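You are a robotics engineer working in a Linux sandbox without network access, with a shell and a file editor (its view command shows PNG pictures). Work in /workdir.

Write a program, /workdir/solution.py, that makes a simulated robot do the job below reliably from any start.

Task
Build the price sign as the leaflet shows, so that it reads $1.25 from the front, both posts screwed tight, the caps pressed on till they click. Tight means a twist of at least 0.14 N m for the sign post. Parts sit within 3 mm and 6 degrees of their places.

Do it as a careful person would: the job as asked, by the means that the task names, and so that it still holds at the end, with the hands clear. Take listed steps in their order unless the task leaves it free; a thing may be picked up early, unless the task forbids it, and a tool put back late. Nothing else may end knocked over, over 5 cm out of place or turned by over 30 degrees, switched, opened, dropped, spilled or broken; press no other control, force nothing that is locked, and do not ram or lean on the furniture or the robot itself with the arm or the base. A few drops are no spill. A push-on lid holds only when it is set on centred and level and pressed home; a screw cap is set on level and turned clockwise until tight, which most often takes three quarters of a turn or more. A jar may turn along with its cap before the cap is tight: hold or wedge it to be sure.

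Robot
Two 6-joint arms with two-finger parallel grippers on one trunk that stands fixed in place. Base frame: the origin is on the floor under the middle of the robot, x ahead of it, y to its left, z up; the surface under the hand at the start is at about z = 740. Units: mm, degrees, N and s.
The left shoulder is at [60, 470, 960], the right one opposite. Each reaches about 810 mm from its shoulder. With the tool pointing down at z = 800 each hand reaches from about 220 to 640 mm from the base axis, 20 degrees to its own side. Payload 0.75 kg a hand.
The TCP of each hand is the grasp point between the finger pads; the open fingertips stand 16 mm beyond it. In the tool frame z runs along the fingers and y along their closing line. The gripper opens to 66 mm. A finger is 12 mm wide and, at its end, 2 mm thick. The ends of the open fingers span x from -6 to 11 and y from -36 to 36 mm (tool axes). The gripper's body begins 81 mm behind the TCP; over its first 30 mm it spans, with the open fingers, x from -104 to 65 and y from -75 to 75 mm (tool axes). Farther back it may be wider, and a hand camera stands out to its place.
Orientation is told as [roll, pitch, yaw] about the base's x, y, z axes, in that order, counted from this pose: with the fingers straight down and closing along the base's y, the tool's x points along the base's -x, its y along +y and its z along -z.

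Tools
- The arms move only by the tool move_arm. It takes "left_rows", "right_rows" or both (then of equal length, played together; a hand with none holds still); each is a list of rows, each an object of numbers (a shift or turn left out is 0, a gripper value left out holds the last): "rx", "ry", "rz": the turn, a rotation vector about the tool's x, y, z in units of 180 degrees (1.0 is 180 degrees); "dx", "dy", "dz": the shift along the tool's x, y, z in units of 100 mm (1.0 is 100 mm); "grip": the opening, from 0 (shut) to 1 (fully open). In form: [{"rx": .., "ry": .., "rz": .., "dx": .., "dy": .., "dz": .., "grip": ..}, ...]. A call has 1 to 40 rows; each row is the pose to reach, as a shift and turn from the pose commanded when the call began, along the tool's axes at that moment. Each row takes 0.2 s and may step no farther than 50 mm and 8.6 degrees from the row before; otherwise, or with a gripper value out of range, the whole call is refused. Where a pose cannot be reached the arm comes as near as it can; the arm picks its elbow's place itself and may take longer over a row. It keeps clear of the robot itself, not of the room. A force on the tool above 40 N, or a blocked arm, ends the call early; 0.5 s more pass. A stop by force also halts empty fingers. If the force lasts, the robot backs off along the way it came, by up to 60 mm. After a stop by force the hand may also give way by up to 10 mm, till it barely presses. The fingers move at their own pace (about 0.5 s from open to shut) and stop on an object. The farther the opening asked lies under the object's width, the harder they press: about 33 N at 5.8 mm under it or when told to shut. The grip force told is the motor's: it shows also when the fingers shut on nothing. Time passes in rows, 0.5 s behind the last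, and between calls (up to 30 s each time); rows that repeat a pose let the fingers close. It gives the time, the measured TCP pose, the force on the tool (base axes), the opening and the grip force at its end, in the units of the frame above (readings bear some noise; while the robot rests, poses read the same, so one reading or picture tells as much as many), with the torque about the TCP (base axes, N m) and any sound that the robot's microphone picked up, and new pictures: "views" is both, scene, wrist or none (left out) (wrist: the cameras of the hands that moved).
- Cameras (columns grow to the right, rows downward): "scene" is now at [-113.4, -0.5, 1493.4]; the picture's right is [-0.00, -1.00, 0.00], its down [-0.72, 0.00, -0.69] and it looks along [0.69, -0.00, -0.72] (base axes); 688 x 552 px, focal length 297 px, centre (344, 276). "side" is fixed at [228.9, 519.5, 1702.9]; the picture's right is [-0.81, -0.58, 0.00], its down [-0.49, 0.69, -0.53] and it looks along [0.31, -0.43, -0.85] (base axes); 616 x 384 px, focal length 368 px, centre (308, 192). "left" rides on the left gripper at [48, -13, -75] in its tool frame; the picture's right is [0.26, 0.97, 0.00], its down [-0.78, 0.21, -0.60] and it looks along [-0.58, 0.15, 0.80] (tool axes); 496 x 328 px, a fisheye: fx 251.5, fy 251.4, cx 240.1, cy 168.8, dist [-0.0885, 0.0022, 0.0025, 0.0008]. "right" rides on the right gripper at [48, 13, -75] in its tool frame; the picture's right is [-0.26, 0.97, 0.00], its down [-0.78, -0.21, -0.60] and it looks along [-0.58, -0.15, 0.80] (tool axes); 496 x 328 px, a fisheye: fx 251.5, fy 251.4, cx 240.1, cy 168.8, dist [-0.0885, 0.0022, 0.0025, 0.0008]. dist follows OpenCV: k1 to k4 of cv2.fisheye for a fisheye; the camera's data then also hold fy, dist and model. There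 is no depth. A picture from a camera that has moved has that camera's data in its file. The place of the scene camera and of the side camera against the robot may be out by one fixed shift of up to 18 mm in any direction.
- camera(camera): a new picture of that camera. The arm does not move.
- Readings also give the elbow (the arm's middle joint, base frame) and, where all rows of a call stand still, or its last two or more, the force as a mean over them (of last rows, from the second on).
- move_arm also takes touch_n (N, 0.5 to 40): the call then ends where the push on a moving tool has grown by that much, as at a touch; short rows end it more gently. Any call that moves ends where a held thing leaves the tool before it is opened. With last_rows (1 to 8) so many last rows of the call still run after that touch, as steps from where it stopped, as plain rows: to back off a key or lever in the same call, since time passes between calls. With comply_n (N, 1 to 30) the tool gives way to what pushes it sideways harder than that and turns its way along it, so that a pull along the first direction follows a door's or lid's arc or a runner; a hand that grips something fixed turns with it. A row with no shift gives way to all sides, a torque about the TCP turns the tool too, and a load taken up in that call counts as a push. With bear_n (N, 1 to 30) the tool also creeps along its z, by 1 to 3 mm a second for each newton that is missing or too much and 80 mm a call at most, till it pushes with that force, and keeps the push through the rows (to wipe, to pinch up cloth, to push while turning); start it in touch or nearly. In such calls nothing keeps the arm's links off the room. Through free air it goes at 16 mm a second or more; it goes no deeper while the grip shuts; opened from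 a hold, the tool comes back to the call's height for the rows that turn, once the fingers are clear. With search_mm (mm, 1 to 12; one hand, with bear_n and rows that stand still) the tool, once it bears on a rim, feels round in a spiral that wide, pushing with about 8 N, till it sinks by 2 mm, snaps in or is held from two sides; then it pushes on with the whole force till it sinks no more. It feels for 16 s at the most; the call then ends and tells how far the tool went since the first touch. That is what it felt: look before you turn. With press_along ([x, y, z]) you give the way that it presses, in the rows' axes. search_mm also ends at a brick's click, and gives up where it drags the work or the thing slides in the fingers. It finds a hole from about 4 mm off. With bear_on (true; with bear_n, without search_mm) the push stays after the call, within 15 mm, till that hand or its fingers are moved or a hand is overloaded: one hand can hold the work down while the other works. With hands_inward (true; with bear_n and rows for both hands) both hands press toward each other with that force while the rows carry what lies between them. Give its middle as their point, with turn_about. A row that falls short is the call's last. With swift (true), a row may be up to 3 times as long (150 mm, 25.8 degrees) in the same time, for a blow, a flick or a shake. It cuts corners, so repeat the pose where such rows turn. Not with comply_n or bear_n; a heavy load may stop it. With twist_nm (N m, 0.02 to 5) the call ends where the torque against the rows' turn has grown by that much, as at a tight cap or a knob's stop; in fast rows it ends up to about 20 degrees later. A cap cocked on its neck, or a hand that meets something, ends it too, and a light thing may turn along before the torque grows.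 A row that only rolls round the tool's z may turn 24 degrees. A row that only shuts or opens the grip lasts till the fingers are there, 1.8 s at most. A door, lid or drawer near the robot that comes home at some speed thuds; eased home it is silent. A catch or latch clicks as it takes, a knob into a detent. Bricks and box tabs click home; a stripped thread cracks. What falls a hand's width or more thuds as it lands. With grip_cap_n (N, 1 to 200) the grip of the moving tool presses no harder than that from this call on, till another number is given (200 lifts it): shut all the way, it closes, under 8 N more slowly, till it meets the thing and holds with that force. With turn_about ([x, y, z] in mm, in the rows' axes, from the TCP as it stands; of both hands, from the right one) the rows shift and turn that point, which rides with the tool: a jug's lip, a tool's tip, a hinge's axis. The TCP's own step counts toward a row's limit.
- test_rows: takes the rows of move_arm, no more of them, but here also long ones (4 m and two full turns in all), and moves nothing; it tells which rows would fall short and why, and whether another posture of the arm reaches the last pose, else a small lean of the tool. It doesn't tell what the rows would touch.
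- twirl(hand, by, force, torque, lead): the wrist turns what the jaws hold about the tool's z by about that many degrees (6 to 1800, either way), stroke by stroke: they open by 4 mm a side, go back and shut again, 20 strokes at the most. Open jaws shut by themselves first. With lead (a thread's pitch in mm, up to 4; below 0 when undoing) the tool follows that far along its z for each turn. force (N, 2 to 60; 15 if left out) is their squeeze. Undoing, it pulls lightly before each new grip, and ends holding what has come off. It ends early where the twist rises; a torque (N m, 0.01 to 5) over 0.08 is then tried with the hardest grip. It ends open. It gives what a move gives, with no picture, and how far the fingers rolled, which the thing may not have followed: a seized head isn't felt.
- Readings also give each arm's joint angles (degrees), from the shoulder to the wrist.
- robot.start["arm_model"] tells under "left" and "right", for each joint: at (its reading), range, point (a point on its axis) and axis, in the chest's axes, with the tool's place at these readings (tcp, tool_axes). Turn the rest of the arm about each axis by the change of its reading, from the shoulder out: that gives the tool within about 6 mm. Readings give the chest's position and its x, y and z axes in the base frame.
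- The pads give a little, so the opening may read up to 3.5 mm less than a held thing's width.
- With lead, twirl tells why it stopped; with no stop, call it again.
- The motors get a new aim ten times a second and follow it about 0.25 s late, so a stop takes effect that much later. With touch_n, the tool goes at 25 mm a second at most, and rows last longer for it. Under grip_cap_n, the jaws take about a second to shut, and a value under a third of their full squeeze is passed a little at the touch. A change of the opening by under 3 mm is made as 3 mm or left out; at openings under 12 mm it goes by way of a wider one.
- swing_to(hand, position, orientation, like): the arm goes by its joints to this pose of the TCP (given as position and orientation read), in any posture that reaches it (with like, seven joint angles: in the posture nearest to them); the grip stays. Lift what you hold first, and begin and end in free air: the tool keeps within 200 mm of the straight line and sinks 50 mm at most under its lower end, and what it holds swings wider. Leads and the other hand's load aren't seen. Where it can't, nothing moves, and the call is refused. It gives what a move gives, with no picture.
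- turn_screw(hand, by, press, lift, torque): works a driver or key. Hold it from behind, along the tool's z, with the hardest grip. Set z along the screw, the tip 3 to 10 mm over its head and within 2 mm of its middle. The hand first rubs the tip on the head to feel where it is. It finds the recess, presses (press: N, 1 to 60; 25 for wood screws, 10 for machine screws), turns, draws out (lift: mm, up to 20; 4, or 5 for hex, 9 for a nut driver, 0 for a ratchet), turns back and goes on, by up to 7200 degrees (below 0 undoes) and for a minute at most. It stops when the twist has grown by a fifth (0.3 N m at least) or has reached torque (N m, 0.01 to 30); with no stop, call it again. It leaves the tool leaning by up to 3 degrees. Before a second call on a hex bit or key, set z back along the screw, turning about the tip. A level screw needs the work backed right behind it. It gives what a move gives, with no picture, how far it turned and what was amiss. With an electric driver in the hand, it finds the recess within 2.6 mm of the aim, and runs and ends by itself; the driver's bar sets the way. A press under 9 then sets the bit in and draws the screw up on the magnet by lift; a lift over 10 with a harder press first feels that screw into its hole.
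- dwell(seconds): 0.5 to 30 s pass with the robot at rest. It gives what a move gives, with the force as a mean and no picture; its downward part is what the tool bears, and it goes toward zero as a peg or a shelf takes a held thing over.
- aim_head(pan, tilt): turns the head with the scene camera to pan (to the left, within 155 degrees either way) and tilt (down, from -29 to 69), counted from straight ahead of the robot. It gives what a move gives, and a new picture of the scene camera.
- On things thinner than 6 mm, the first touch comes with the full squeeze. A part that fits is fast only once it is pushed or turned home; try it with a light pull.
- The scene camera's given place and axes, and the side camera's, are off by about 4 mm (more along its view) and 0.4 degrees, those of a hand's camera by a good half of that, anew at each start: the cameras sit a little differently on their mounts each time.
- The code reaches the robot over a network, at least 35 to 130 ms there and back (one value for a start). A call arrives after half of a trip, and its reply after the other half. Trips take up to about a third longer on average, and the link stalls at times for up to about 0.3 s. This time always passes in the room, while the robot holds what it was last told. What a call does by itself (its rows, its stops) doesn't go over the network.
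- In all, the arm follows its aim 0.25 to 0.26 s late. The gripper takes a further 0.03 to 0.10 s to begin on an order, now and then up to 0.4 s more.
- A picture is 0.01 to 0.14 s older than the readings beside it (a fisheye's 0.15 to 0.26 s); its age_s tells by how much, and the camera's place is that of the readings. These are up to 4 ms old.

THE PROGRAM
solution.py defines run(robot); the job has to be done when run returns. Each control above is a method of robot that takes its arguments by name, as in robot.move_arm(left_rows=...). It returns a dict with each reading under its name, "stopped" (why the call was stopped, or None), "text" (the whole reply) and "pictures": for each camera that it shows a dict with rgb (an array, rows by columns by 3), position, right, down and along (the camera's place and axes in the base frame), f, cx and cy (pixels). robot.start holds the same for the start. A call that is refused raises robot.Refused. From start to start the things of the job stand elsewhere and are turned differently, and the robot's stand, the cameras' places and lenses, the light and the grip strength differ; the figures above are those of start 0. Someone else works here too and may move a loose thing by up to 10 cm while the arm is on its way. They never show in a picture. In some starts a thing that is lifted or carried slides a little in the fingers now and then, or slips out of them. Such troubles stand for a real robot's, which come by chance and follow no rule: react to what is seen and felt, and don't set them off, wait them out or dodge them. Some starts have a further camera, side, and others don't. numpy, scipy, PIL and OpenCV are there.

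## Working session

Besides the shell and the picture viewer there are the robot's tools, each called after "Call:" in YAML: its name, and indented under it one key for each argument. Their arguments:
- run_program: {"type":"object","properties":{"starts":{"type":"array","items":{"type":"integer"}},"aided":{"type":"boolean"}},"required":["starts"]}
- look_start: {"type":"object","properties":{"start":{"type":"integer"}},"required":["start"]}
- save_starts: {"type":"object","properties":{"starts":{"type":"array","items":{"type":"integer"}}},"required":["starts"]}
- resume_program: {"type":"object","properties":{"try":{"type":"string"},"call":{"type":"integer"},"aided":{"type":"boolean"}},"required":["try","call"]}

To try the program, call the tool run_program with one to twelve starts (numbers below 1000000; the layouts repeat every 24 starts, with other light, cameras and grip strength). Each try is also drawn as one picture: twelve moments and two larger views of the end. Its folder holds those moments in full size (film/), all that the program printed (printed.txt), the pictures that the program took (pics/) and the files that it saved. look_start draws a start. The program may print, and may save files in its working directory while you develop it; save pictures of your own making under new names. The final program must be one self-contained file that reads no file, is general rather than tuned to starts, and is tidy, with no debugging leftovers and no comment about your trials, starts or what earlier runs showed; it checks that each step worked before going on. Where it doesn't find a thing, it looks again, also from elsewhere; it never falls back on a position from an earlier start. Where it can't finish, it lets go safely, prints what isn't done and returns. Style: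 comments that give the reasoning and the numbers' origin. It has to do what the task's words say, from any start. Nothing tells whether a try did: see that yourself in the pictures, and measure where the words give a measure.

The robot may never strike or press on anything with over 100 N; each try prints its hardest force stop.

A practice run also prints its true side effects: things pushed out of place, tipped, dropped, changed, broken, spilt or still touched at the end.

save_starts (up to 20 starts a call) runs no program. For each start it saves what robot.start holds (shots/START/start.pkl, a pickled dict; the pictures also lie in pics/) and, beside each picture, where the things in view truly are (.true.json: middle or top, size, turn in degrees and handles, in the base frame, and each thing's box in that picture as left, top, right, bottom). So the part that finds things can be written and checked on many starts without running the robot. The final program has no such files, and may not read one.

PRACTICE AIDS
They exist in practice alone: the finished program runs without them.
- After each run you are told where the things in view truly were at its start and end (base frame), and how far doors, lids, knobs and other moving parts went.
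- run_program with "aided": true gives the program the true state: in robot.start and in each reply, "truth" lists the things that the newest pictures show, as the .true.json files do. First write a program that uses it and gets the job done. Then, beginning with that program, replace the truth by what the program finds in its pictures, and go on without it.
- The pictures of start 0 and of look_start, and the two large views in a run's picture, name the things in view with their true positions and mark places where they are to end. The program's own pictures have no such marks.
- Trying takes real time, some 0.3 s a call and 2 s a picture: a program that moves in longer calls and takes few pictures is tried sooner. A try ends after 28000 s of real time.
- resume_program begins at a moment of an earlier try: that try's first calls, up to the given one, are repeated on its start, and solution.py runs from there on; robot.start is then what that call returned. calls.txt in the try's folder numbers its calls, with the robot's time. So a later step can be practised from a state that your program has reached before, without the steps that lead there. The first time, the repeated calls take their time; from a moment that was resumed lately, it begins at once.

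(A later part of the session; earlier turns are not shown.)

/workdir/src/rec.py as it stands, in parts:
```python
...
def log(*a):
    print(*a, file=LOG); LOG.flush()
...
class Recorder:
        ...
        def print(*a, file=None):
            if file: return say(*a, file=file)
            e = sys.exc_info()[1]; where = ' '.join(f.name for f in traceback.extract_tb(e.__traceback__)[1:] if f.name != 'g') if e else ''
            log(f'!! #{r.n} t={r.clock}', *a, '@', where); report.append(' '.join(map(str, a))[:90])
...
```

View /workdir/v/a.png

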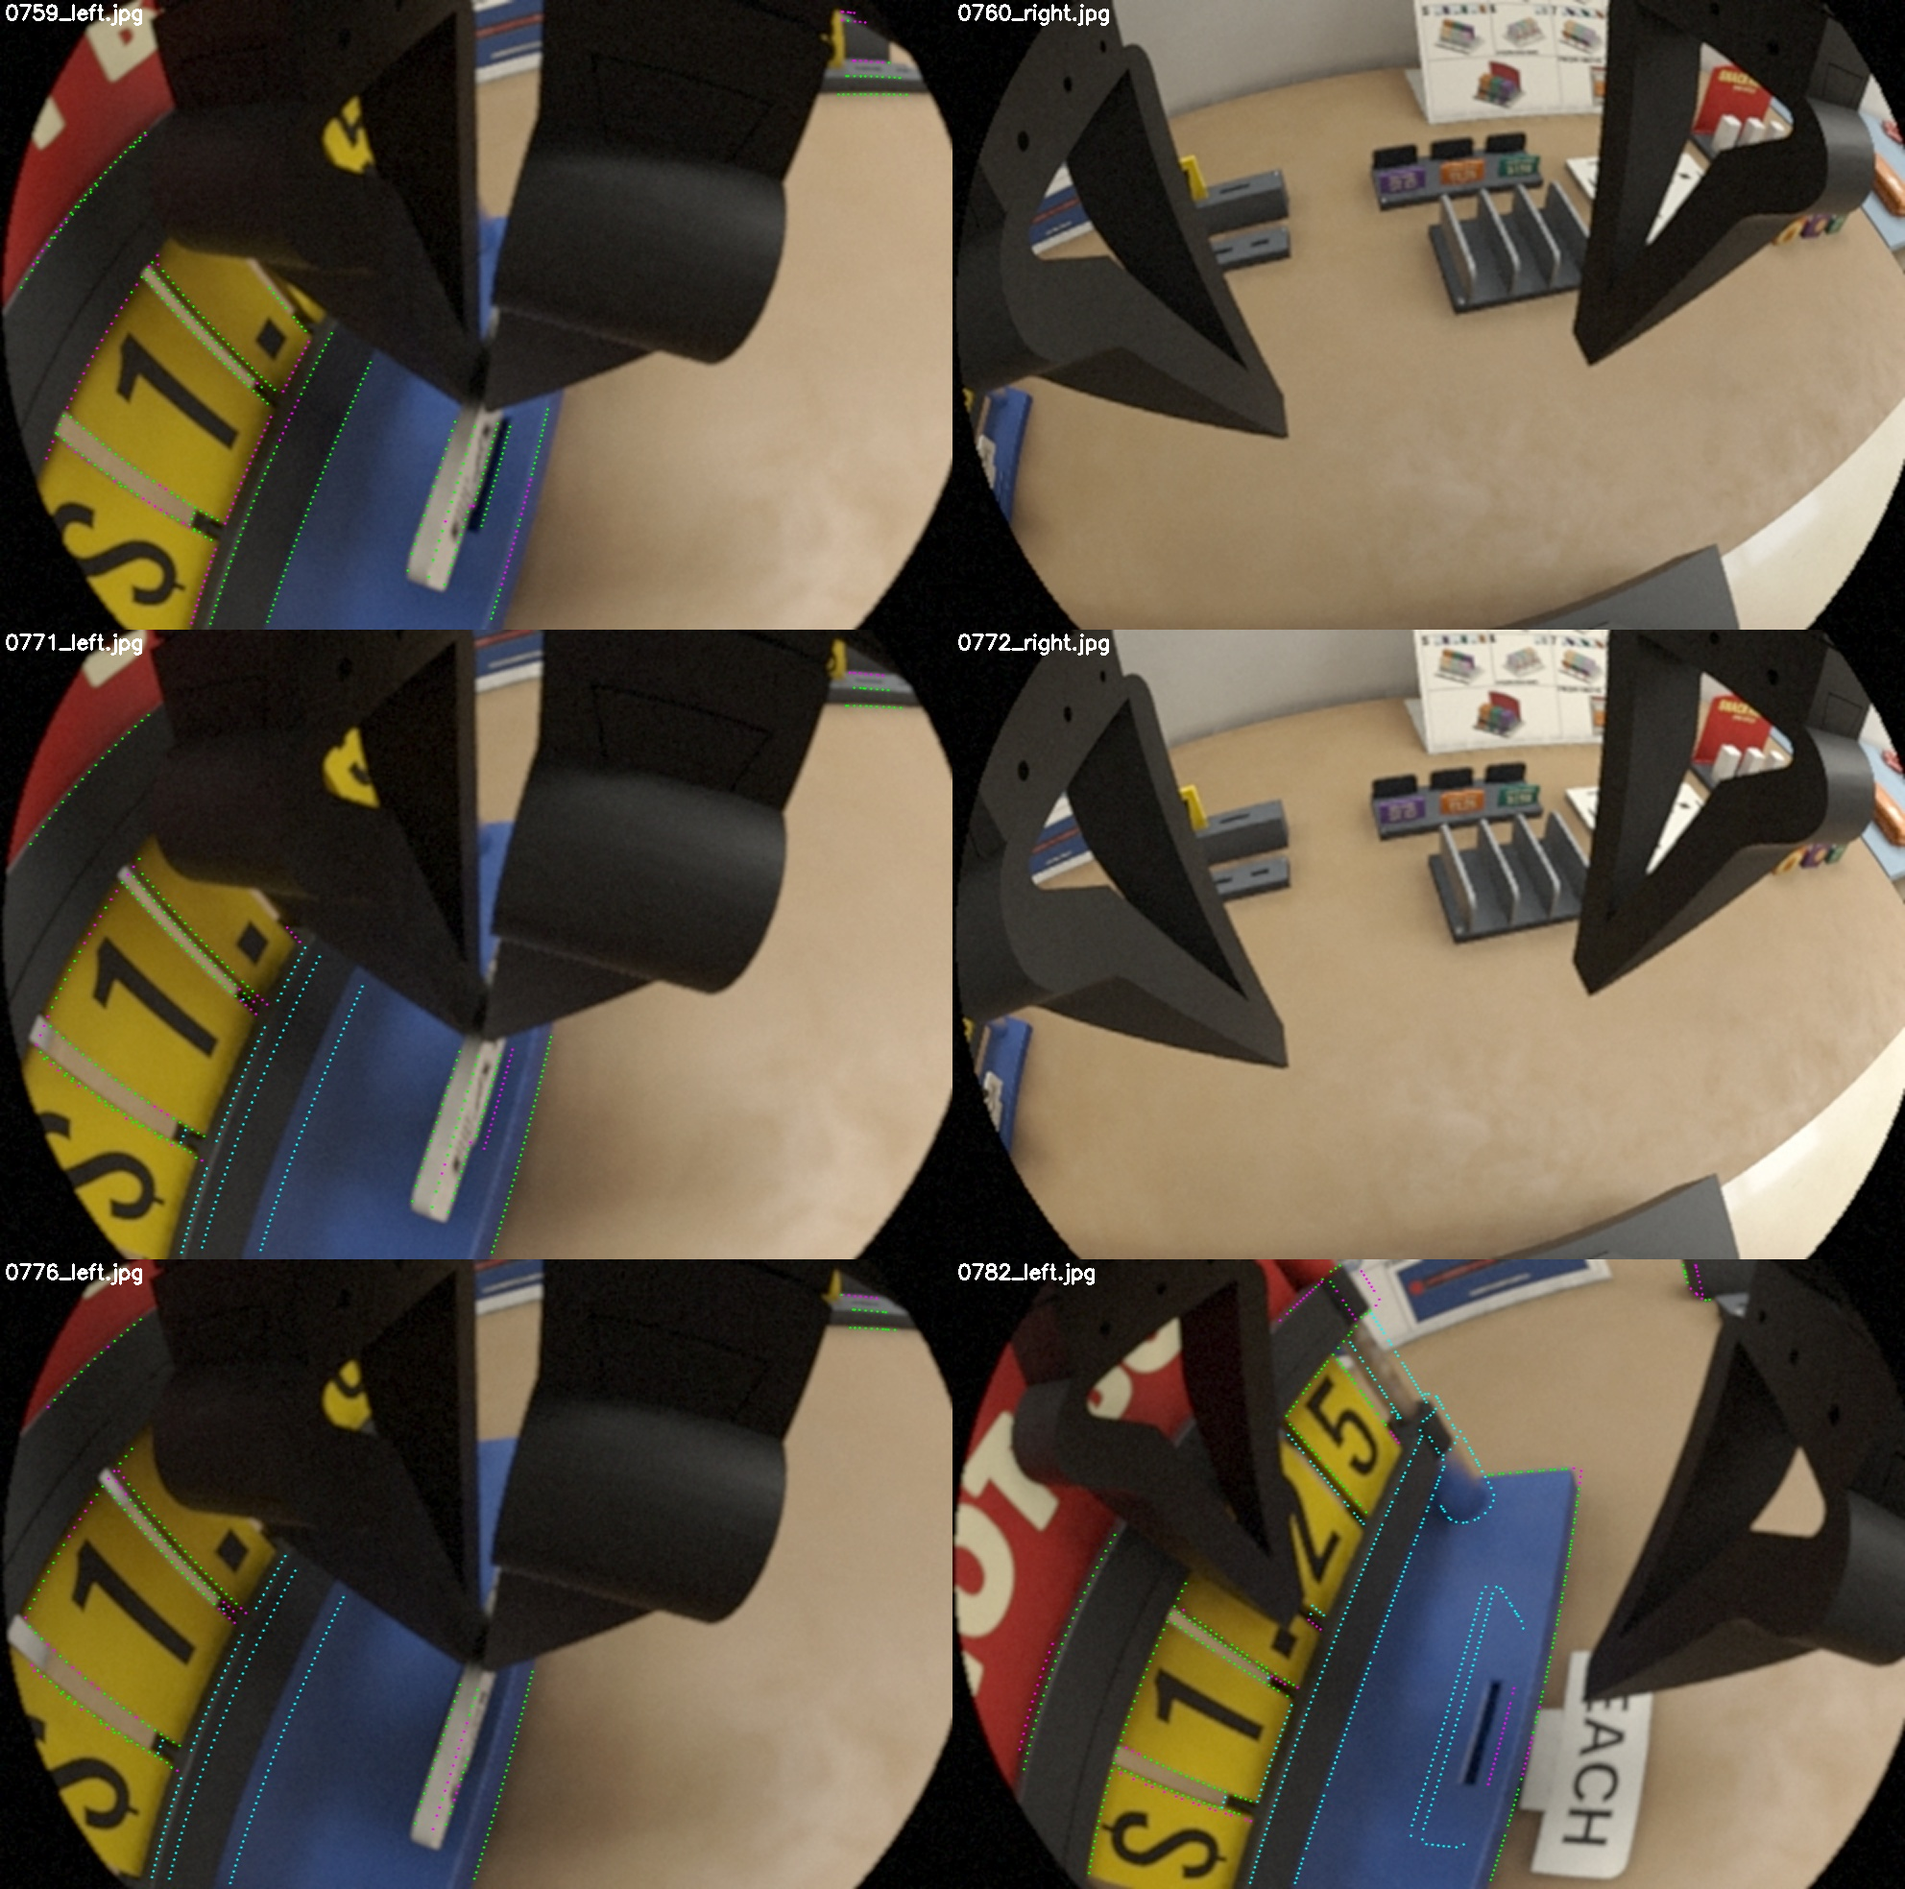

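```bash
cd /workdir && grep -h "^!!" runs/016_*/log.txt runs/018_*/log.txt runs/020_*/log.txt | sed -E 's/^!! #[0-9]+ t=[0-9.]+ //' | sed -E 's/[0-9.]+ mm/N mm/' | cut -c1-110 | sort | uniq -c | sort -rn | head -70; cat src/rec.py | cut -c1-200 | sed -n 1,144p
```

```text
     21 the right cap: the cap is not where it was @ press_cap fetch_for fetch take check_hold confirm
      8 while clearing the hands: the cap is not where it was @ relocate take check_hold confirm
      8 the tile '.': no grip on the point tile suits @ slot_tile fetch_for fetch
      7 the tile '.': the point tile does not go in @ slot_tile enter enter
      6 the right cap: the cap does not click on @ press_cap
      5 tightening the right post: the post does not get tight @ tighten
      4 the tile '.': a pose is out of the right arm's reach @ slot_tile bring approach travel
      4 the tile '$': the tile does not go in @ slot_tile enter enter
      4 the tile '$': no grip on the tile suits @ slot_tile fetch_for fetch
      3 the tile rail: the tile rail is not where it was @ hang_rail fetch_for fetch relocate take close_in confirm
      3 the tile '5': a pose is out of the right arm's reach @ slot_tile bring travel
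      3 the left cap: the cap is not where it was @ press_cap fetch_for fetch take check_hold confirm
      3 the header card: the header card is not where it was @ slot_header placed is_home confirm
      3 the grooved rail: the grooved rail cannot be moved from where it is @ hang_rail fetch_for fetch relocate
      3 the foot card: the foot card is not where it was @ slot_foot_card placed is_home confirm
      3 the foot card: no grip on the foot card suits @ slot_foot_card fetch_for fetch
      3 bringing the grooved rail within reach: the grooved rail cannot be moved from where it is @ gather_rail reloca
      3 bringing the base within reach: the base is not where it was @ <lambda> place_base pull confirm
      2 tightening the left post: the post does not get tight @ tighten
      2 the tile '5': the tile ran into something @ slot_tile bring
      2 the tile '5': the tile does not go in @ slot_tile enter enter
      2 the tile '2': the tile does not go in @ slot_tile enter enter
      2 the tile '2': no grip on the tile suits @ slot_tile fetch_for fetch
      2 the tile '$': the left arm was stopped on its way @ slot_tile bring watch
      2 the header card: the header card is not where it was @ slot_header settle is_home confirm
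      2 the foot card: the base is not where it was @ slot_foot_card bring check_seat
      2 bringing the base within reach: the base is not where it was @ <lambda> place_base pull close_in confirm
      2 bringing the base within reach: something is no longer where it was @ <lambda> place_base
      1 while clearing the hands: the tile is not where it was @ relocate set_down confirm
      1 while clearing the hands: the point tile is not where it was @ relocate set_down check_hold confirm
      1 while clearing the hands: the foot card is not where it was @ relocate set_down check_hold confirm
      1 the tile rail: the tile rail is not where it was @ hang_rail fetch_for fetch take close_in confirm
      1 the tile rail: the tile rail has slipped out @ hang_rail fetch_for fetch take check_hold
      1 the tile rail: the right arm was stopped: stopped in row 8 (right hand): the held thing left the tool; the com
      1 the tile '5': a straight move is out of reach @ slot_tile enter enter steer slide
      1 the tile '2': the tile is not where it was @ slot_tile settle is_home confirm
      1 the tile '.': a straight move is out of reach @ slot_tile enter enter steer slide
      1 the tile '.': a straight move is out of reach @ slot_tile enter enter slide
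      1 the right cap: the cap is not where it was @ press_cap press_on confirm
      1 the right cap: the cap is not where it was @ press_cap fetch_for fetch take close_in confirm
      1 the header card: the header card does not sit in its place @ slot_header settle
      1 the header card: the header card does not go in @ slot_header enter enter
      1 the header card: a straight move is out of reach @ slot_header fetch_for fetch take close_in slide
      1 the grooved rail: the grooved rail does not go in @ hang_rail enter enter
      1 the foot card: the foot card is not where it was @ slot_foot_card settle is_home confirm
      1 bringing the grooved rail within reach: the right arm was stopped: stopped in row 8 (right hand): the held thi
      1 bringing the grooved rail within reach: the grooved rail has slipped out @ gather_rail relocate take check_hol
# ---- development only ----
import pickle, zlib, time, traceback, os, base64, sys, io
np.set_printoptions(precision=2, suppress=True, linewidth=220)
LOG = open('log.txt', 'w')
def log(*a):
    print(*a, file=LOG); LOG.flush()
class TimeUp(Exception): pass
class Recorder:
    def __init__(s, robot, n=0, limit=1e9):
        s._r = robot; s.start = robot.start; s.Refused = robot.Refused; s.n = n; s.clock = 0; s.truth = {}; s.limit = limit
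        s.file = open('log.pk', 'wb'); s.keep('start', {}, robot.start)
    def keep(s, name, kw, r):
        r = dict(r)
        if r.get('pictures'): r['pictures'] = {k: dict(p, rgb=cv2.imencode('.png', np.asarray(p['rgb']), [cv2.IMWRITE_PNG_COMPRESSION, 1])[1]) for k, p in r['pictures'].items()}
        pickle.dump((name, kw, r, s.n), s.file); s.file.flush()
    def note(s, tag, data): pickle.dump(('note', tag, data, s.n), s.file)
    def __getattr__(s, name):
        f = getattr(s._r, name)
        def g(**kw):
            if s.clock > s.limit: raise TimeUp()
            s.n += 1
            try: r = f(**kw)
            except s.Refused as e: log(f'  #{s.n} REFUSED {name}', str(e)[:300]); s.n -= REFUSED_NOT_COUNTED; raise
            s.keep(name, kw, r); s.clock = r.get('clock', s.clock)
            if name == 'camera':
                for t in r.get('truth') or []: s.truth[t['name'], round(t['centre'][0] / 8), round(t['centre'][1] / 8)] = (s.n, t)
            opts = {k: v for k, v in kw.items() if not k.endswith('_rows') and k not in ('like', 'position', 'orientation', 'seconds', 'camera')}
            known = ('clock', 'left_', 'right_', 'chest', 'head pan', 'truth', 'left joints allow', 'right joints allow', 'taken', 'stops so far')
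            extra = ' / '.join(l for l in r['text'].split('\n') if not l.startswith(known))[:500]
            if r.get('stopped') or extra or (opts and name not in ('swing_to', 'aim_head')):
                h = kw.get('hand', 'left' if 'left_rows' in kw else 'right')
                log(f'  #{s.n} t={s.clock} {name} {h} {opts} -> p{r.get(h + "_position")} F{r.get(h + "_contact_force")} T{r.get(h + "_torque")} w{r.get(h + "_grip_width")} |', extra)
            return r
        return g
REFUSED_NOT_COUNTED = 0
def dev_draw(view, outlines, scale=2, gamma=0.7):
    im = (255 * (view.rgb[..., ::-1] / 255) ** gamma).astype(np.uint8)
    im = cv2.resize(im, None, fx=scale, fy=scale, interpolation=cv2.INTER_CUBIC)
    for o, good in outlines:
        if not len(o.pixels): continue
        ok = (o.weights * (np.abs(o.offsets) < 1.0)).max(1) > 0.15
        for p, g in zip(o.pixels, ok):
            cv2.circle(im, tuple(np.round(((p + .5) * scale - .5) * 16).astype(int)), 11, ((0, 255, 0) if g else (255, 0, 255)) if good else (255, 255, 0), -1, cv2.LINE_AA, 4)
    return im[::-1, ::-1] if view.dist is not None else im
def dev_state(job):
    return dict(arms={h: (a.q.copy(), a.opening, a.pose.copy(), a.camera.pose.copy()) for h, a in job.arms.items()},
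                bodies=[(b.kind, b.pose.copy(), b.lost, getattr(b.parent, 'hand', None) or (job.bodies.index(b.parent) if b.parent else None)) for b in job.bodies])
SHORT = {'tile rail': 'Trail', 'grooved rail': 'Grail', 'point tile': 'pt', 'header card': 'head', 'foot card': 'foot'}
def dev_pickle(job):
    ids = {id(v): ('g', k) for k, v in globals().items() if isinstance(v, type) and v.__module__ == Body.__module__}
    ids.update({id(v): ('s', k) for k, v in SHAPES.items()}); ids[id(job.robot)] = ('r', 0); ids[id(job.views)] = ('v', 0)
    class P(pickle.Pickler):
        def persistent_id(self, o): return ids.get(id(o))
    reply = job.reply; job.reply = {k: v for k, v in reply.items() if k != 'pictures'}
    f = io.BytesIO(); P(f).dump(job); job.reply = reply
    return f.getvalue()
def dev_dump(job, tag):
    os.makedirs('ck', exist_ok=True); r = job.robot
    open(f'ck/{r.n:04d}_{"".join(c if c.isalnum() else "_" for c in tag)}.pkl', 'wb').write(dev_pickle(job))
def dev_load(robot, blob):
    class U(pickle.Unpickler):
        def persistent_load(self, k): return globals()[k[1]] if k[0] == 'g' else SHAPES[k[1]] if k[0] == 's' else robot if k[0] == 'r' else []
    return U(io.BytesIO(blob)).load()
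def trace(cls, name, before=None, after=None):
    f = getattr(cls, name)
    def say(mark, self, g, *a, **k):
        try: log(f' {mark}{name} #{self.robot.n} t={self.robot.clock}', g(self, *a, **k))
        except Exception as e: log('trace failed', name, repr(e))
    def g(self, *a, **k):
        if before: say('>', self, before, *a, **k)
        out = f(self, *a, **k)
        if after: say('<', self, after, out, *a, **k)
        return out
    setattr(cls, name, g)
def truth_of(R, part, far=30):
    c = carry(part.pose, (part.shape.low + part.shape.high) / 2); key = part.kind.split()[-1]
    ts = [(n, t) for n, t in R.robot.truth.values() if length(np.array(t['centre']) - c) < far and t['name'].endswith(key)]
    if not ts: return f'est {c.round(1)}'
    n, t = max(ts, key=lambda x: (x[0], -length(np.array(x[1]['centre']) - c)))
    return f"est {c.round(1)} true@{n} {t['centre']} yaw {t['yaw']} tilt {t['tilt']}"
def f2(v): return '[' + ' '.join('%.2f' % x for x in np.ravel(v)) + ']'
def dev_patch():
    study0, picture0, enter0 = Room.study, Room.picture, Fitting.enter
    def study(self, view, camera):
        t = time.process_time(); r = self.robot; name = getattr(camera.parent, 'hand', 'scene'); n = getattr(view, 'n', r.n)
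        if KEEP_BELIEFS: r.note('before', (n, name, zlib.compress(dev_pickle(self), 1)))
        out = study0(self, view, camera)
        log(f'    look #{n} {name[0]}:', ', '.join(f'{SHORT.get(b.kind, b.kind)}{"*" * isinstance(b.parent, Arm)} {m.share:.2f}/{len(m.outline.pixels)} d{length(m.moved[:3]):.1f}' for b, m in out.item
        os.makedirs('dbg', exist_ok=True); cv2.imwrite(f'dbg/{n:04d}_{name}.jpg', dev_draw(view, [(m.outline, m.share >= SEEN) for m in out.values()]))
        r.note('look', (n, name, dev_state(self)))
        return out
    def picture(self, arm):
        v = picture0(self, arm); v.n = self.robot.n; return v
    def enter(self, arm, seat, rim, depth, *a, **k):
        SEAT[:] = [seat]; log(f' >enter #{self.robot.n} t={self.robot.clock}', arm.hand, arm.held.kind, rim, depth)
        try: return enter0(self, arm, seat, rim, depth, *a, **k)
        finally: SEAT.clear()
    Room.study, Room.picture, Fitting.enter = study, picture, enter
    def wrap_it(f, name):
        def g(self, a, *x, **k):
            out = f(self, a, *x, **k)
            if SEAT and a.held: log(f'     {"nudge" if k.get("push") is not None else "slide" if name == "follow" else name} #{self.robot.n}', f2(SEAT[0].miss(a.held)), 'sd', f2(np.sqrt(np.diag(self.b
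            return out
        return g
    for name, cls in (('follow', Rig), ('check_hold', Handling)): setattr(cls, name, wrap_it(getattr(cls, name), name))
    trace(Siting, 'pull', lambda R, b, st, sp: (int(sp[0, 0]), st[0], st[-1], len(st)), lambda R, o, b, st, sp: (o, state_of(b.pose)))
    trace(Finding, 'search', None, lambda R, o, b, v, c: (b.kind, o, truth_of(R, b) if o else ''))
    trace(Finding, 'peer', lambda R, p, *a: p)
    trace(Finding, 'read_tiles', None, lambda R, o, r: {k: (t.place[0, 3].round(), t.place[1, 3].round()) for k, t in o.items()})
    trace(Handling, 'take', lambda R, a, p, g: (a.hand, p.kind, g.point, g.yaw, g.pitch, truth_of(R, p)), lambda R, o, a, p, g: (a.opening, f2(gap(pose(), p.place @ g.place))))
    trace(Handling, 'set_down', lambda R, a, g, p: (a.hand, a.held.kind, state_of(p)))
    trace(Handling, 'clasp', None, lambda R, o, a, g, w: (w, a.opening, R.reply[a.hand + '_grasp_force']))
    trace(Building, 'roll', None, lambda R, o, a, to, **k: (round(to), a.q[5].round(1), o, a.pose[:3, 3], a.opening))
    trace(Building, 'foot_grip', None, lambda R, o, p: (o[0].hand, o[1].yaw, o[1].pitch, truth_of(R, p), dict((k.kind, round(v)) for k, v in R.turned.items() if k is p)))
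    trace(Fitting, 'watch', None, lambda R, o, w, t, p: (R.other(w).pose[:3, 3] - p, R.other(w).pose[:3, 2]))
    trace(Fitting, 'is_home', None, lambda R, o, p, s: (p.kind, o, f2(s.miss(p)), truth_of(R, p)))
    trace(Fitting, 'press', lambda R, a, f: (a.hand, f, a.pose[:3, 3], R.reply[a.hand + '_contact_force']), lambda R, o, a, f: (o, a.pose[:3, 3]))
    trace(Fitting, 'press_on', lambda R, p, x, f: (p.kind, x, f))
    trace(Rig, 'relax', lambda R, a: (a.hand, a.q, 'F', R.reply[a.hand + '_contact_force'], 'T', R.reply[a.hand + '_torque'], 'w', a.opening))
    trace(Rig, 'anchor', lambda R, a: (a.hand, a.q), lambda R, o, a: a.q)
    trace(Job, 'get_clear', lambda R: [(b.kind, b.pose[:3, 3].round()) for b in R.bodies if b.lost])
SEAT, KEEP_BELIEFS, RESUME = [], True, None
def dev_main(limit=1400, tries=3, skip=(), last=None):
    def run(robot):
        global TRIES, print
        TRIES = tries; dev_patch(); r = Recorder(robot, RESUME[0] if RESUME else 0, limit); report = []; say = print
        def print(*a, file=None):
            if file: return say(*a, file=file)
            e = sys.exc_info()[1]; where = ' '.join(f.name for f in traceback.extract_tb(e.__traceback__)[1:] if f.name != 'g') if e else ''
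            log(f'!! #{r.n} t={r.clock}', *a, '@', where); report.append(' '.join(map(str, a))[:90])
        try:
            R = dev_load(r, RESUME[1]) if RESUME else Job(r)
            for i, (name, step) in enumerate(R.steps()):
                if i < getattr(R, 'dev_step', 0) or any(s in name for s in skip): continue
                R.dev_step = i; dev_dump(R, name); log(f'== {name} #{r.n} t={r.clock} cpu={time.process_time():.0f}')
                if not R.attempt(name, step):
                    report.append('FAILED ' + name); log('FAILED', name)
                    if i < 4 or any(a.held for a in R.arms.values()): break
                if last and last in name: break
            log(f'== finish #{r.n} t={r.clock}'); R.finish()
            for b in R.bodies: log('   end', b.kind, f2(gap(R.base.pose, b.pose)), truth_of(R, b))
        except Exception as e: log(traceback.format_exc()); report.append('EXC ' + repr(e)[:100])
        say(f't={r.clock}', '; '.join(report))
    return run
```

```bash
cd /workdir && grep -l "held thing left" runs/0*/log.txt; grep -h -B6 -A14 "held thing left" runs/016_*/log.txt runs/018_*/log.txt runs/020_*/log.txt | grep -v "look #" | cut -c1-250 | head -70; grep -h "heard" runs/016_*/log.txt runs/018_*/log.txt runs/020_*/log.txt | sed -E 's/.*heard/heard/' | cut -c1-60 | sort | uniq -c | sort -rn | head
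```

```text
runs/010_start0/log.txt
runs/011_start0/log.txt
runs/013_start14/log.txt
runs/016_start25/log.txt
runs/016_start27/log.txt
runs/016_start38/log.txt
runs/016_start47/log.txt
runs/018_start48/log.txt
runs/018_start55/log.txt
runs/020_start66/log.txt
runs/020_start69/log.txt
 >pull #63 t=92.4 (0, array([ 620.67,   61.3 , -105.16]), array([376.21, 142.55, -25.06]), 17)
 <clasp #75 t=107.8 ('stud', 7.4, 28.6)
  #77 t=111.4 move_arm left {} -> p[601.0, 177.8, 773.1] F[0.4, 0.3, 1.1] T[0.21, 0.07, 0.1] w0.0 | stopped in row 5 (left hand): the held thing left the tool; the commanded pose is now the measured one
 >anchor #77 t=111.4 ('left', array([ 34.11,  50.59,  72.69, -34.53,  32.84,  56.89]))
 <anchor #78 t=112.2 [ 34.08  50.58  72.63 -34.25  32.9   56.7 ]
 >relax #78 t=112.2 ('left', array([ 34.08,  50.58,  72.63, -34.25,  32.9 ,  56.7 ]), 'F', [-3.5, 1.7, -0.7], 'T', [-0.05, -0.04, -0.04], 'w', 0.0)
 <pull #84 t=119.0 (True, array([605.42,  68.53, -99.28]))
 >pull #84 t=119.0 (0, array([605.42,  68.53, -99.28]), array([373.42, 134.34, -24.79]), 16)
 <clasp #92 t=130.1 ('stud', 7.0, 29.1)
  #96 t=137.1 move_arm left {} -> p[531.7, 174.6, 772.9] F[-0.8, 0.4, -0.9] T[-0.03, -0.18, -0.03] w0.0 | stopped in row 3 (left hand): the held thing left the tool; the commanded pose is now the measured one
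 >anchor #96 t=137.1 ('left', array([31.66, 44.05, 80.51,  1.78, 38.56, -1.44]))
 <anchor #97 t=137.9 [31.68 44.08 80.39  1.72 38.84 -1.27]
 >relax #97 t=137.9 ('left', array([31.68, 44.08, 80.39,  1.72, 38.84, -1.27]), 'F', [-4.6, 3.2, -0.3], 'T', [-0.12, -0.26, -0.03], 'w', 0.0)
 <pull #103 t=145.1 (True, array([570.47,  77.21, -85.1 ]))
 >pull #103 t=145.1 (0, array([570.47,  77.21, -85.1 ]), array([354.06, 141.48, -15.96]), 16)
 <clasp #111 t=158.1 ('stud', 7.4, 28.5)
 >relax #127 t=181.2 ('left', array([ 56.97,  22.89, 120.08,   1.45,  39.43, -18.65]), 'F', [6.8, 8.0, 20.1], 'T', [-0.18, -0.39, 0.14], 'w', 7.0)
 <pull #133 t=188.4 (True, array([342.54, 125.77, -26.39]))
== screwing on the right post #133 t=188.4 cpu=26
 >take #133 t=188.4 ('left', 'post', array([-1.73,  1.  , 93.  ]), 330, 0, 'est [378.1 312.9 813. ] true@133 [374.0, 307.0, 813.0] yaw 69.0 tilt 0')
--
 <clasp #415 t=633.2 ('tile rail', 21.4, 32.8)
  #416 t=634.8 move_arm right {} -> p[339.6, -89.6, 783.4] F[0.4, -0.1, -7.6] T[0.2, -0.07, -0.02] w21.4 | stops so far: 1
  #417 t=635.9 dwell right {} -> p[339.8, -89.4, 783.9] F[1.0, 1.8, -6.3] T[0.22, -0.08, -0.03] w21.4 | stops so far: 1
 <take #418 t=635.9 (21.4, '[1.00 0.29 -0.09 0.68 0.30 -0.04]')
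 >set_down #418 t=635.9 ('right', 'tile rail', array([300., -20., -75.]))
  #419 t=639.6 move_arm right {} -> p[342.8, -60.1, 859.7] F[-0.5, -1.5, -0.7] T[0.09, -0.18, 0.03] w0.0 | stops so far: 1 / stopped in row 8 (right hand): the held thing left the tool; the commanded pose is now the measured one
 >anchor #419 t=639.6 ('right', array([55.97, 31.48, 83.38, -1.64, 59.89, -4.49]))
  #420 t=640.4 swing_to right {'hand': 'right'} -> p[343.1, -59.7, 860.0] F[1.8, 2.3, -2.3] T[-0.12, 0.18, -0.02] w0.0 | stops so far: 1
 <anchor #420 t=640.4 [55.96 31.48 83.32 -1.63 59.85 -4.5 ]
!! #420 t=640.4 the tile rail: the right arm was stopped: stopped in row 8 (right hand): the held thing left the tool; the commanded pose is now the measured one @ hang_rail fetch_for fetch relocate set_down travel
 >get_clear #420 t=640.4 []
  #421 t=642.2 move_arm right {} -> p[340.4, -64.5, 922.6] F[0.6, 1.1, -5.7] T[0.17, -0.08, 0.01] w0.0 | stops so far: 1
  #422 t=643.3 dwell right {} -> p[340.5, -64.4, 923.1] F[0.5, 1.2, -6.4] T[0.18, -0.1, -0.03] w0.0 | stops so far: 1
 <search #424 t=643.3 ('tile rail', False, '')
 <search #424 t=643.3 ('tile rail', True, 'est [334.7 -65.9 750.2] true@424 [335.0, -64.0, 750.0] yaw 75.0 tilt 0')
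 >peer #424 t=643.3 [334.69 -65.89 740.02]
  #425 t=652.0 move_arm right {} -> p[269.0, -182.0, 996.9] F[5.1, 7.9, 0.9] T[0.09, -0.15, -0.02] w66.0 | stops so far: 1
  #426 t=653.1 dwell right {} -> p[268.7, -182.4, 996.7] F[5.1, 8.2, 0.3] T[0.1, -0.18, 0.01] w66.0 | stops so far: 1
 >take #427 t=653.1 ('left', 'tile rail', array([20.,  0., 11.]), 180, 0, 'est [333.3 -71.1 750.2] true@427 [335.0, -64.0, 750.0] yaw 75.0 tilt 0')
  #428 t=659.8 move_arm right {} -> p[264.9, -430.7, 1042.6] F[5.3, 1.8, 1.9] T[-0.06, -0.27, 0.01] w66.0 | stops so far: 1
  #429 t=664.0 move_arm left {} -> p[335.2, -53.0, 820.8] F[1.6, -2.1, 3.3] T[0.14, 0.13, 0.03] w65.8 | stops so far: 1
--
 <read_tiles #45 t=75.0 {'.': (np.float64(78.0), np.float64(-0.0)), '$': (np.float64(26.0), np.float64(0.0)), '2': (np.float64(-52.0), np.float64(65.0)), '1': (np.float64(52.0), np.float64(65.0)), '5': (np.float64(-78.0), np.float64(-0.0))}
== bringing the base within reach #45 t=75.0 cpu=27
 >pull #45 t=75.0 (0, array([513.85,  83.96,  -9.36]), array([357.51, 131.59, -12.78]), 8)
 <clasp #55 t=92.3 ('stud', 7.4, 33.1)
  #62 t=103.2 move_arm left {} -> p[244.0, 170.1, 773.1] F[1.5, 0.4, 0.1] T[0.19, 0.05, -0.02] w0.0 | stopped in row 3 (left hand): the held thing left the tool; the commanded pose is now the measured one
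 >anchor #62 t=103.2 ('left', array([ 58.25,  24.78, 116.79,   0.57,  42.59, -43.01]))
 <anchor #63 t=104.0 [ 58.24  24.79 116.77   0.57  42.59 -43.02]
 >relax #63 t=104.0 ('left', array([ 58.24,  24.79, 116.77,   0.57,  42.59, -43.02]), 'F', [0.2, -0.2, 0.8], 'T', [0.2, 0.07, -0.08], 'w', 0.0)
 <pull #69 t=111.4 (True, array([370.47, 123.15,  -9.72]))
== screwing on the right post #69 t=111.4 cpu=29
 >take #69 t=111.4 ('left', 'post', array([-1.73,  1.  , 93.  ]), 330, 0, 'est [394.9 252.4 813. ] true@69 [394.0, 253.0, 813.0] yaw 88.0 tilt 0')
 <clasp #78 t=125.8 ('post', 11.9, 33.1)
 <take #81 t=128.5 (11.9, '[-0.65 0.28 0.22 0.70 0.54 0.02]')
 <watch #83 t=153.9 (array([-25.18, -91.66,  67.7 ]), array([ 0.22,  0.86, -0.47]))
--
  #351 t=551.6 move_arm left {} -> p[296.0, 4.7, 764.2] F[0.2, -1.7, 4.0] T[0.19, 0.06, -0.07] w40.6 | stops so far: 1
  #352 t=552.4 move_arm left {} -> p[295.4, 6.0, 762.4] F[1.5, -2.9, 3.3] T[0.26, 0.04, -0.03] w40.6 | stops so far: 1
  #353 t=553.1 move_arm left {} -> p[294.7, 6.8, 762.0] F[-0.7, 1.9, 1.7] T[-0.15, -0.19, -0.05] w40.6 | stops so far: 1
  #354 t=554.3 move_arm left {} -> p[294.5, 7.0, 762.0] F[-1.5, 1.5, 1.9] T[-0.24, -0.14, -0.03] w21.4 | stops so far: 1
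 <clasp #354 t=554.3 ('tile rail', 21.4, 32.9)
  #355 t=556.3 move_arm left {} -> p[293.6, 7.8, 785.1] F[-2.7, 4.9, 0.9] T[-0.2, -0.08, -0.03] w0.0 | stops so far: 1 / stopped in row 5 (left hand): the held thing left the tool; the commanded pose is now the measured one
 >anchor #355 t=556.3 ('left', array([ 63.06,  46.11,  71.75,   0.36,  63.53, -11.9 ]))
  #356 t=557.0 swing_to left {'hand': 'left'} -> p[294.1, 7.9, 785.1] F[0.6, -1.8, -1.4] T[0.13, 0.15, 0.01] w0.0 | stops so far: 1
 <anchor #356 t=557.0 [ 63.05  46.12  71.73   0.25  63.53 -11.96]
!! #356 t=557.0 the tile rail: the tile rail has slipped out @ hang_rail fetch_for fetch take check_hold
 >get_clear #356 t=557.0 []
  #357 t=558.8 move_arm left {} -> p[294.3, 7.4, 843.7] F[1.1, -3.5, -5.5] T[-0.19, -0.19, -0.01] w0.0 | stops so far: 1
     36 heard: snap
      1 heard: thud
      1 heard: snap / stops so far: 3, the hardest at 47 N
      1 heard: snap / stops so far: 1, the hardest at 40 N
```

```bash
cd /workdir && grep -h "<take" runs/016_*/log.txt runs/018_*/log.txt runs/020_*/log.txt | wc -l; for s in $(seq 60 71); do echo "-- $s"; grep -A12 ">take" runs/020_start$s/log.txt | grep -E ">take|<take" | sed -E 's/.*t=[0-9.]+ //' | cut -c1-75 | paste - - | awk '{print}' | sed -E 's/est .*\t/ /' | python -c "
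import sys,re
for l in sys.stdin:
    m=re.findall(r'\[([-0-9. ]+)\]\)',l)
    if not m: continue
    v=[float(x) for x in m[-1].split()]
    if len(v)==6 and (max(abs(v[0]),abs(v[2]))>4 or abs(v[4])>5): print(l[:45].strip(),v)
"; done
```

```text
481
-- 60
-- 61
-- 62
-- 63
-- 64
-- 65
-- 66
-- 67
-- 68
-- 69
-- 70
-- 71
```

```bash
cd /workdir && for f in $(grep -l "held thing left" runs/01[3-9]*/log.txt runs/02*/log.txt); do grep -n "held thing left" $f | grep -v '!!' | while IFS=: read n rest; do echo "$f $(head -$n $f | grep -E '<clasp' | tail -1 | cut -c1-70) || $(echo $rest | cut -c1-75)"; done; done; grep -h -B8 -A3 "thud" runs/016_*/log.txt runs/018_*/log.txt runs/020_*/log.txt | grep -v "look #" | cut -c1-200; grep -h "<take" runs/020_*/log.txt | head -3; python - <<'E'
import re,glob
for f in sorted(glob.glob('/workdir/runs/01[68]_*/log.txt')+glob.glob('/workdir/runs/020_*/log.txt')):
    k=None;out=[]
    for l in open(f):
        if '>take' in l: k=l.split(',')[1].strip(" '")
        if '<take' in l:
            v=[float(x) for x in re.findall(r'\[([-0-9. ]+)\]',l)[-1].split()]
            if max(abs(v[0]),abs(v[2]))>4.5 or abs(v[4])>7: out.append((k,v[0],v[2],v[4]))
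    if out: print(f[-22:-8],out)
E
```

```text
runs/013_start14/log.txt  || #25 t=31.6 move_arm {} -> p[276.7, 153.7, 773.0] o[-2.3, 2.4, -101.1] F[-0.
runs/016_start25/log.txt  <clasp #75 t=107.8 ('stud', 7.4, 28.6) || #77 t=111.4 move_arm left {} -> p[601.0, 177.8, 773.1] F[0.4, 0.3, 1.1] T[0
runs/016_start25/log.txt  <clasp #92 t=130.1 ('stud', 7.0, 29.1) || #96 t=137.1 move_arm left {} -> p[531.7, 174.6, 772.9] F[-0.8, 0.4, -0.9] T
runs/016_start27/log.txt  <clasp #415 t=633.2 ('tile rail', 21.4, 32.8) || #419 t=639.6 move_arm right {} -> p[342.8, -60.1, 859.7] F[-0.5, -1.5, -0.7
runs/016_start38/log.txt  <clasp #55 t=92.3 ('stud', 7.4, 33.1) || #62 t=103.2 move_arm left {} -> p[244.0, 170.1, 773.1] F[1.5, 0.4, 0.1] T[0
runs/016_start47/log.txt  <clasp #354 t=554.3 ('tile rail', 21.4, 32.9) || #355 t=556.3 move_arm left {} -> p[293.6, 7.8, 785.1] F[-2.7, 4.9, 0.9] T[-
runs/018_start48/log.txt  <clasp #78 t=131.1 ('stud', 7.2, 20.9) || #83 t=140.0 move_arm left {} -> p[309.0, 163.4, 769.5] F[-0.8, 0.5, -0.1] T
runs/018_start48/log.txt  <clasp #108 t=179.3 ('stud', 7.2, 21.0) || #112 t=185.5 move_arm left {} -> p[262.4, 196.6, 771.6] F[-1.7, 1.9, -0.6] 
runs/018_start55/log.txt  <clasp #603 t=845.6 ('grooved rail', 21.6, 33.5) || #604 t=848.2 move_arm right {} -> p[352.4, -172.8, 786.4] F[1.5, 2.5, -0.4]
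runs/018_start55/log.txt  <clasp #625 t=883.8 ('grooved rail', 21.6, 33.0) || #629 t=890.2 move_arm right {} -> p[361.7, -131.5, 838.7] F[2.4, 2.8, 0.4] 
runs/020_start66/log.txt  <clasp #200 t=306.2 ('stud', 7.3, 32.9) || #204 t=312.7 move_arm left {} -> p[528.0, 46.5, 786.8] F[-2.1, 1.9, -0.6] T
runs/020_start69/log.txt  <clasp #38 t=61.6 ('stud', 7.4, 32.6) || #49 t=79.5 move_arm left {} -> p[262.6, 67.7, 774.6] F[-0.6, 1.5, 0.0] T[-0
     check_hold #853 [2.95 2.08 9.56 0.03 -0.12 0.49] sd [0.19 0.18 0.16] F [-1.9, 0.1, 10.9] w 2.9
     nudge #854 [-1.63 -6.35 8.35 -0.12 -0.20 -1.11] sd  F [1.7, -2.2, 7.0] w 2.9
     check_hold #857 [-3.49 -6.66 6.15 -0.37 0.33 -1.06] sd [0.20 0.23 0.15] F [0.2, -1.1, 6.1] w 2.9
 >relax #858 t=1217.7 ('left', array([ 61.76,   1.25, 119.28, -51.31,  34.24,  75.73]), 'F', [-1.4, -1.3, 3.2], 'T', [0.07, 0.09, 0.23], 'w', 2.9)
  #860 t=1219.7 move_arm left {} -> p[341.3, 132.7, 961.8] F[-0.6, 2.0, -2.6] T[-0.16, 0.02, -0.16] w21.8 | heard: thud
!! #864 t=1222.5 the header card: the header card is not where it was @ slot_header settle is_home confirm
 <take #151 t=230.4 (11.7, '[-0.31 0.06 -2.97 -0.04 -0.05 0.00]')
 <take #240 t=387.2 (11.7, '[1.53 0.33 0.87 0.84 0.82 0.02]')
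 <take #373 t=582.5 (21.4, '[1.03 0.27 -0.22 1.26 0.14 0.26]')
ns/016_start34 [('grooved rail', -2.93, 3.07, 9.01)]
ns/016_start41 [('tile', -1.44, 0.58, 10.32)]
ns/016_start45 [('point tile', 2.81, 0.59, -23.13), ('point tile', 2.79, 0.61, -23.13)]
ns/018_start50 [('tile', 4.49, -1.04, -9.32)]
ns/018_start56 [('point tile', -1.05, -2.45, -10.2), ('point tile', -1.23, -2.21, -10.07), ('point tile', -1.1, -2.39, -10.16), ('point tile', -1.12, -2.46, -10.15)]
ns/018_start58 [('tile', 5.86, 9.72, 0.16)]
ns/020_start63 [('header card', -0.97, 1.73, -8.74)]
ns/020_start65 [('tile', 1.48, -1.5, -14.43), ('tile', 1.55, -1.5, -14.51), ('tile', 1.53, -1.54, -14.47), ('tile', 1.36, -1.37, -14.27)]
ns/020_start66 [('header card', 2.96, 4.72, -0.52), ('header card', -1.09, 5.87, 25.71)]
ns/020_start69 [('foot card', 0.48, 6.29, 1.17)]
```

```bash
cd /workdir && for f in runs/016_start27 runs/016_start47 runs/018_start55; do echo $f; grep -E ">take|<take|held thing left" $f/log.txt | grep -E -B2 "held thing" | grep -v '!!' | cut -c1-150; done; ls runs/016_start27 runs/018_start55; cat runs/018_start55/printed.txt | head; grep -i -h "slip\|slid" runs/0*/calls.txt | head
```

```text
runs/016_start27
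 >take #404 t=619.2 ('right', 'tile rail', array([ 0.,  0., 11.]), 0, 0, 'est [334.4 -96.9 750.2] true@394 [338.0, -89.0, 750.0] yaw 103.0 tilt 0')
 <take #418 t=635.9 (21.4, '[1.00 0.29 -0.09 0.68 0.30 -0.04]')
  #419 t=639.6 move_arm right {} -> p[342.8, -60.1, 859.7] F[-0.5, -1.5, -0.7] T[0.09, -0.18, 0.03] w0.0 | stops so far: 1 / stopped in row 8 (right h
runs/016_start47
 <take #334 t=520.3 (21.8, '[-2.76 -0.20 -1.70 -1.52 -0.30 0.58]')
 >take #343 t=535.7 ('left', 'tile rail', array([20.,  0., 11.]), 180, 0, 'est [300.9 -19.3 750.2] true@343 [297.0, -16.0, 750.0] yaw 105.0 tilt 0')
  #355 t=556.3 move_arm left {} -> p[293.6, 7.8, 785.1] F[-2.7, 4.9, 0.9] T[-0.2, -0.08, -0.03] w0.0 | stops so far: 1 / stopped in row 5 (left hand):
runs/018_start55
 <take #443 t=673.6 (21.3, '[-0.17 -0.29 0.24 -0.39 0.66 -0.17]')
 >take #592 t=827.2 ('right', 'grooved rail', array([ 0.,  0., 11.]), 0, 0, 'est [ 352.2 -177.   751.2] true@592 [352.0, -173.0, 751.0] yaw 110.0 tilt
  #604 t=848.2 move_arm right {} -> p[352.4, -172.8, 786.4] F[1.5, 2.5, -0.4] T[-0.01, -0.03, 0.04] w0.0 | stopped in row 6 (right hand): the held thi
 >take #615 t=870.8 ('right', 'grooved rail', array([ 0.,  0., 11.]), 0, 0, 'est [ 360.8 -173.3  751.1] true@615 [361.0, -170.0, 751.0] yaw 108.0 tilt
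 <take #628 t=886.8 (21.6, '[2.35 0.48 0.55 1.08 0.24 0.02]')
  #629 t=890.2 move_arm right {} -> p[361.7, -131.5, 838.7] F[2.4, 2.8, 0.4] T[-0.08, 0.16, -0.02] w0.0 | stopped in row 8 (right hand): the held thin
runs/016_start27:
calls.txt
ck
dbg
film
film.png
log.pk
log.txt
pics
printed.txt
solution.py

runs/018_start55:
calls.txt
ck
dbg
film
film.png
log.pk
log.txt
pics
printed.txt
solution.py
t=2400.9 the tile rail: the tile rail is not where it was; bringing the grooved rail within reach: the grooved rail has slipped out; bringing the grooved rail within reach: the right arm was stopped: stopped in row 8 (right; the tile '.': the point tile does not go in; the tile '.': the point tile does not go in; EXC TimeUp()
```

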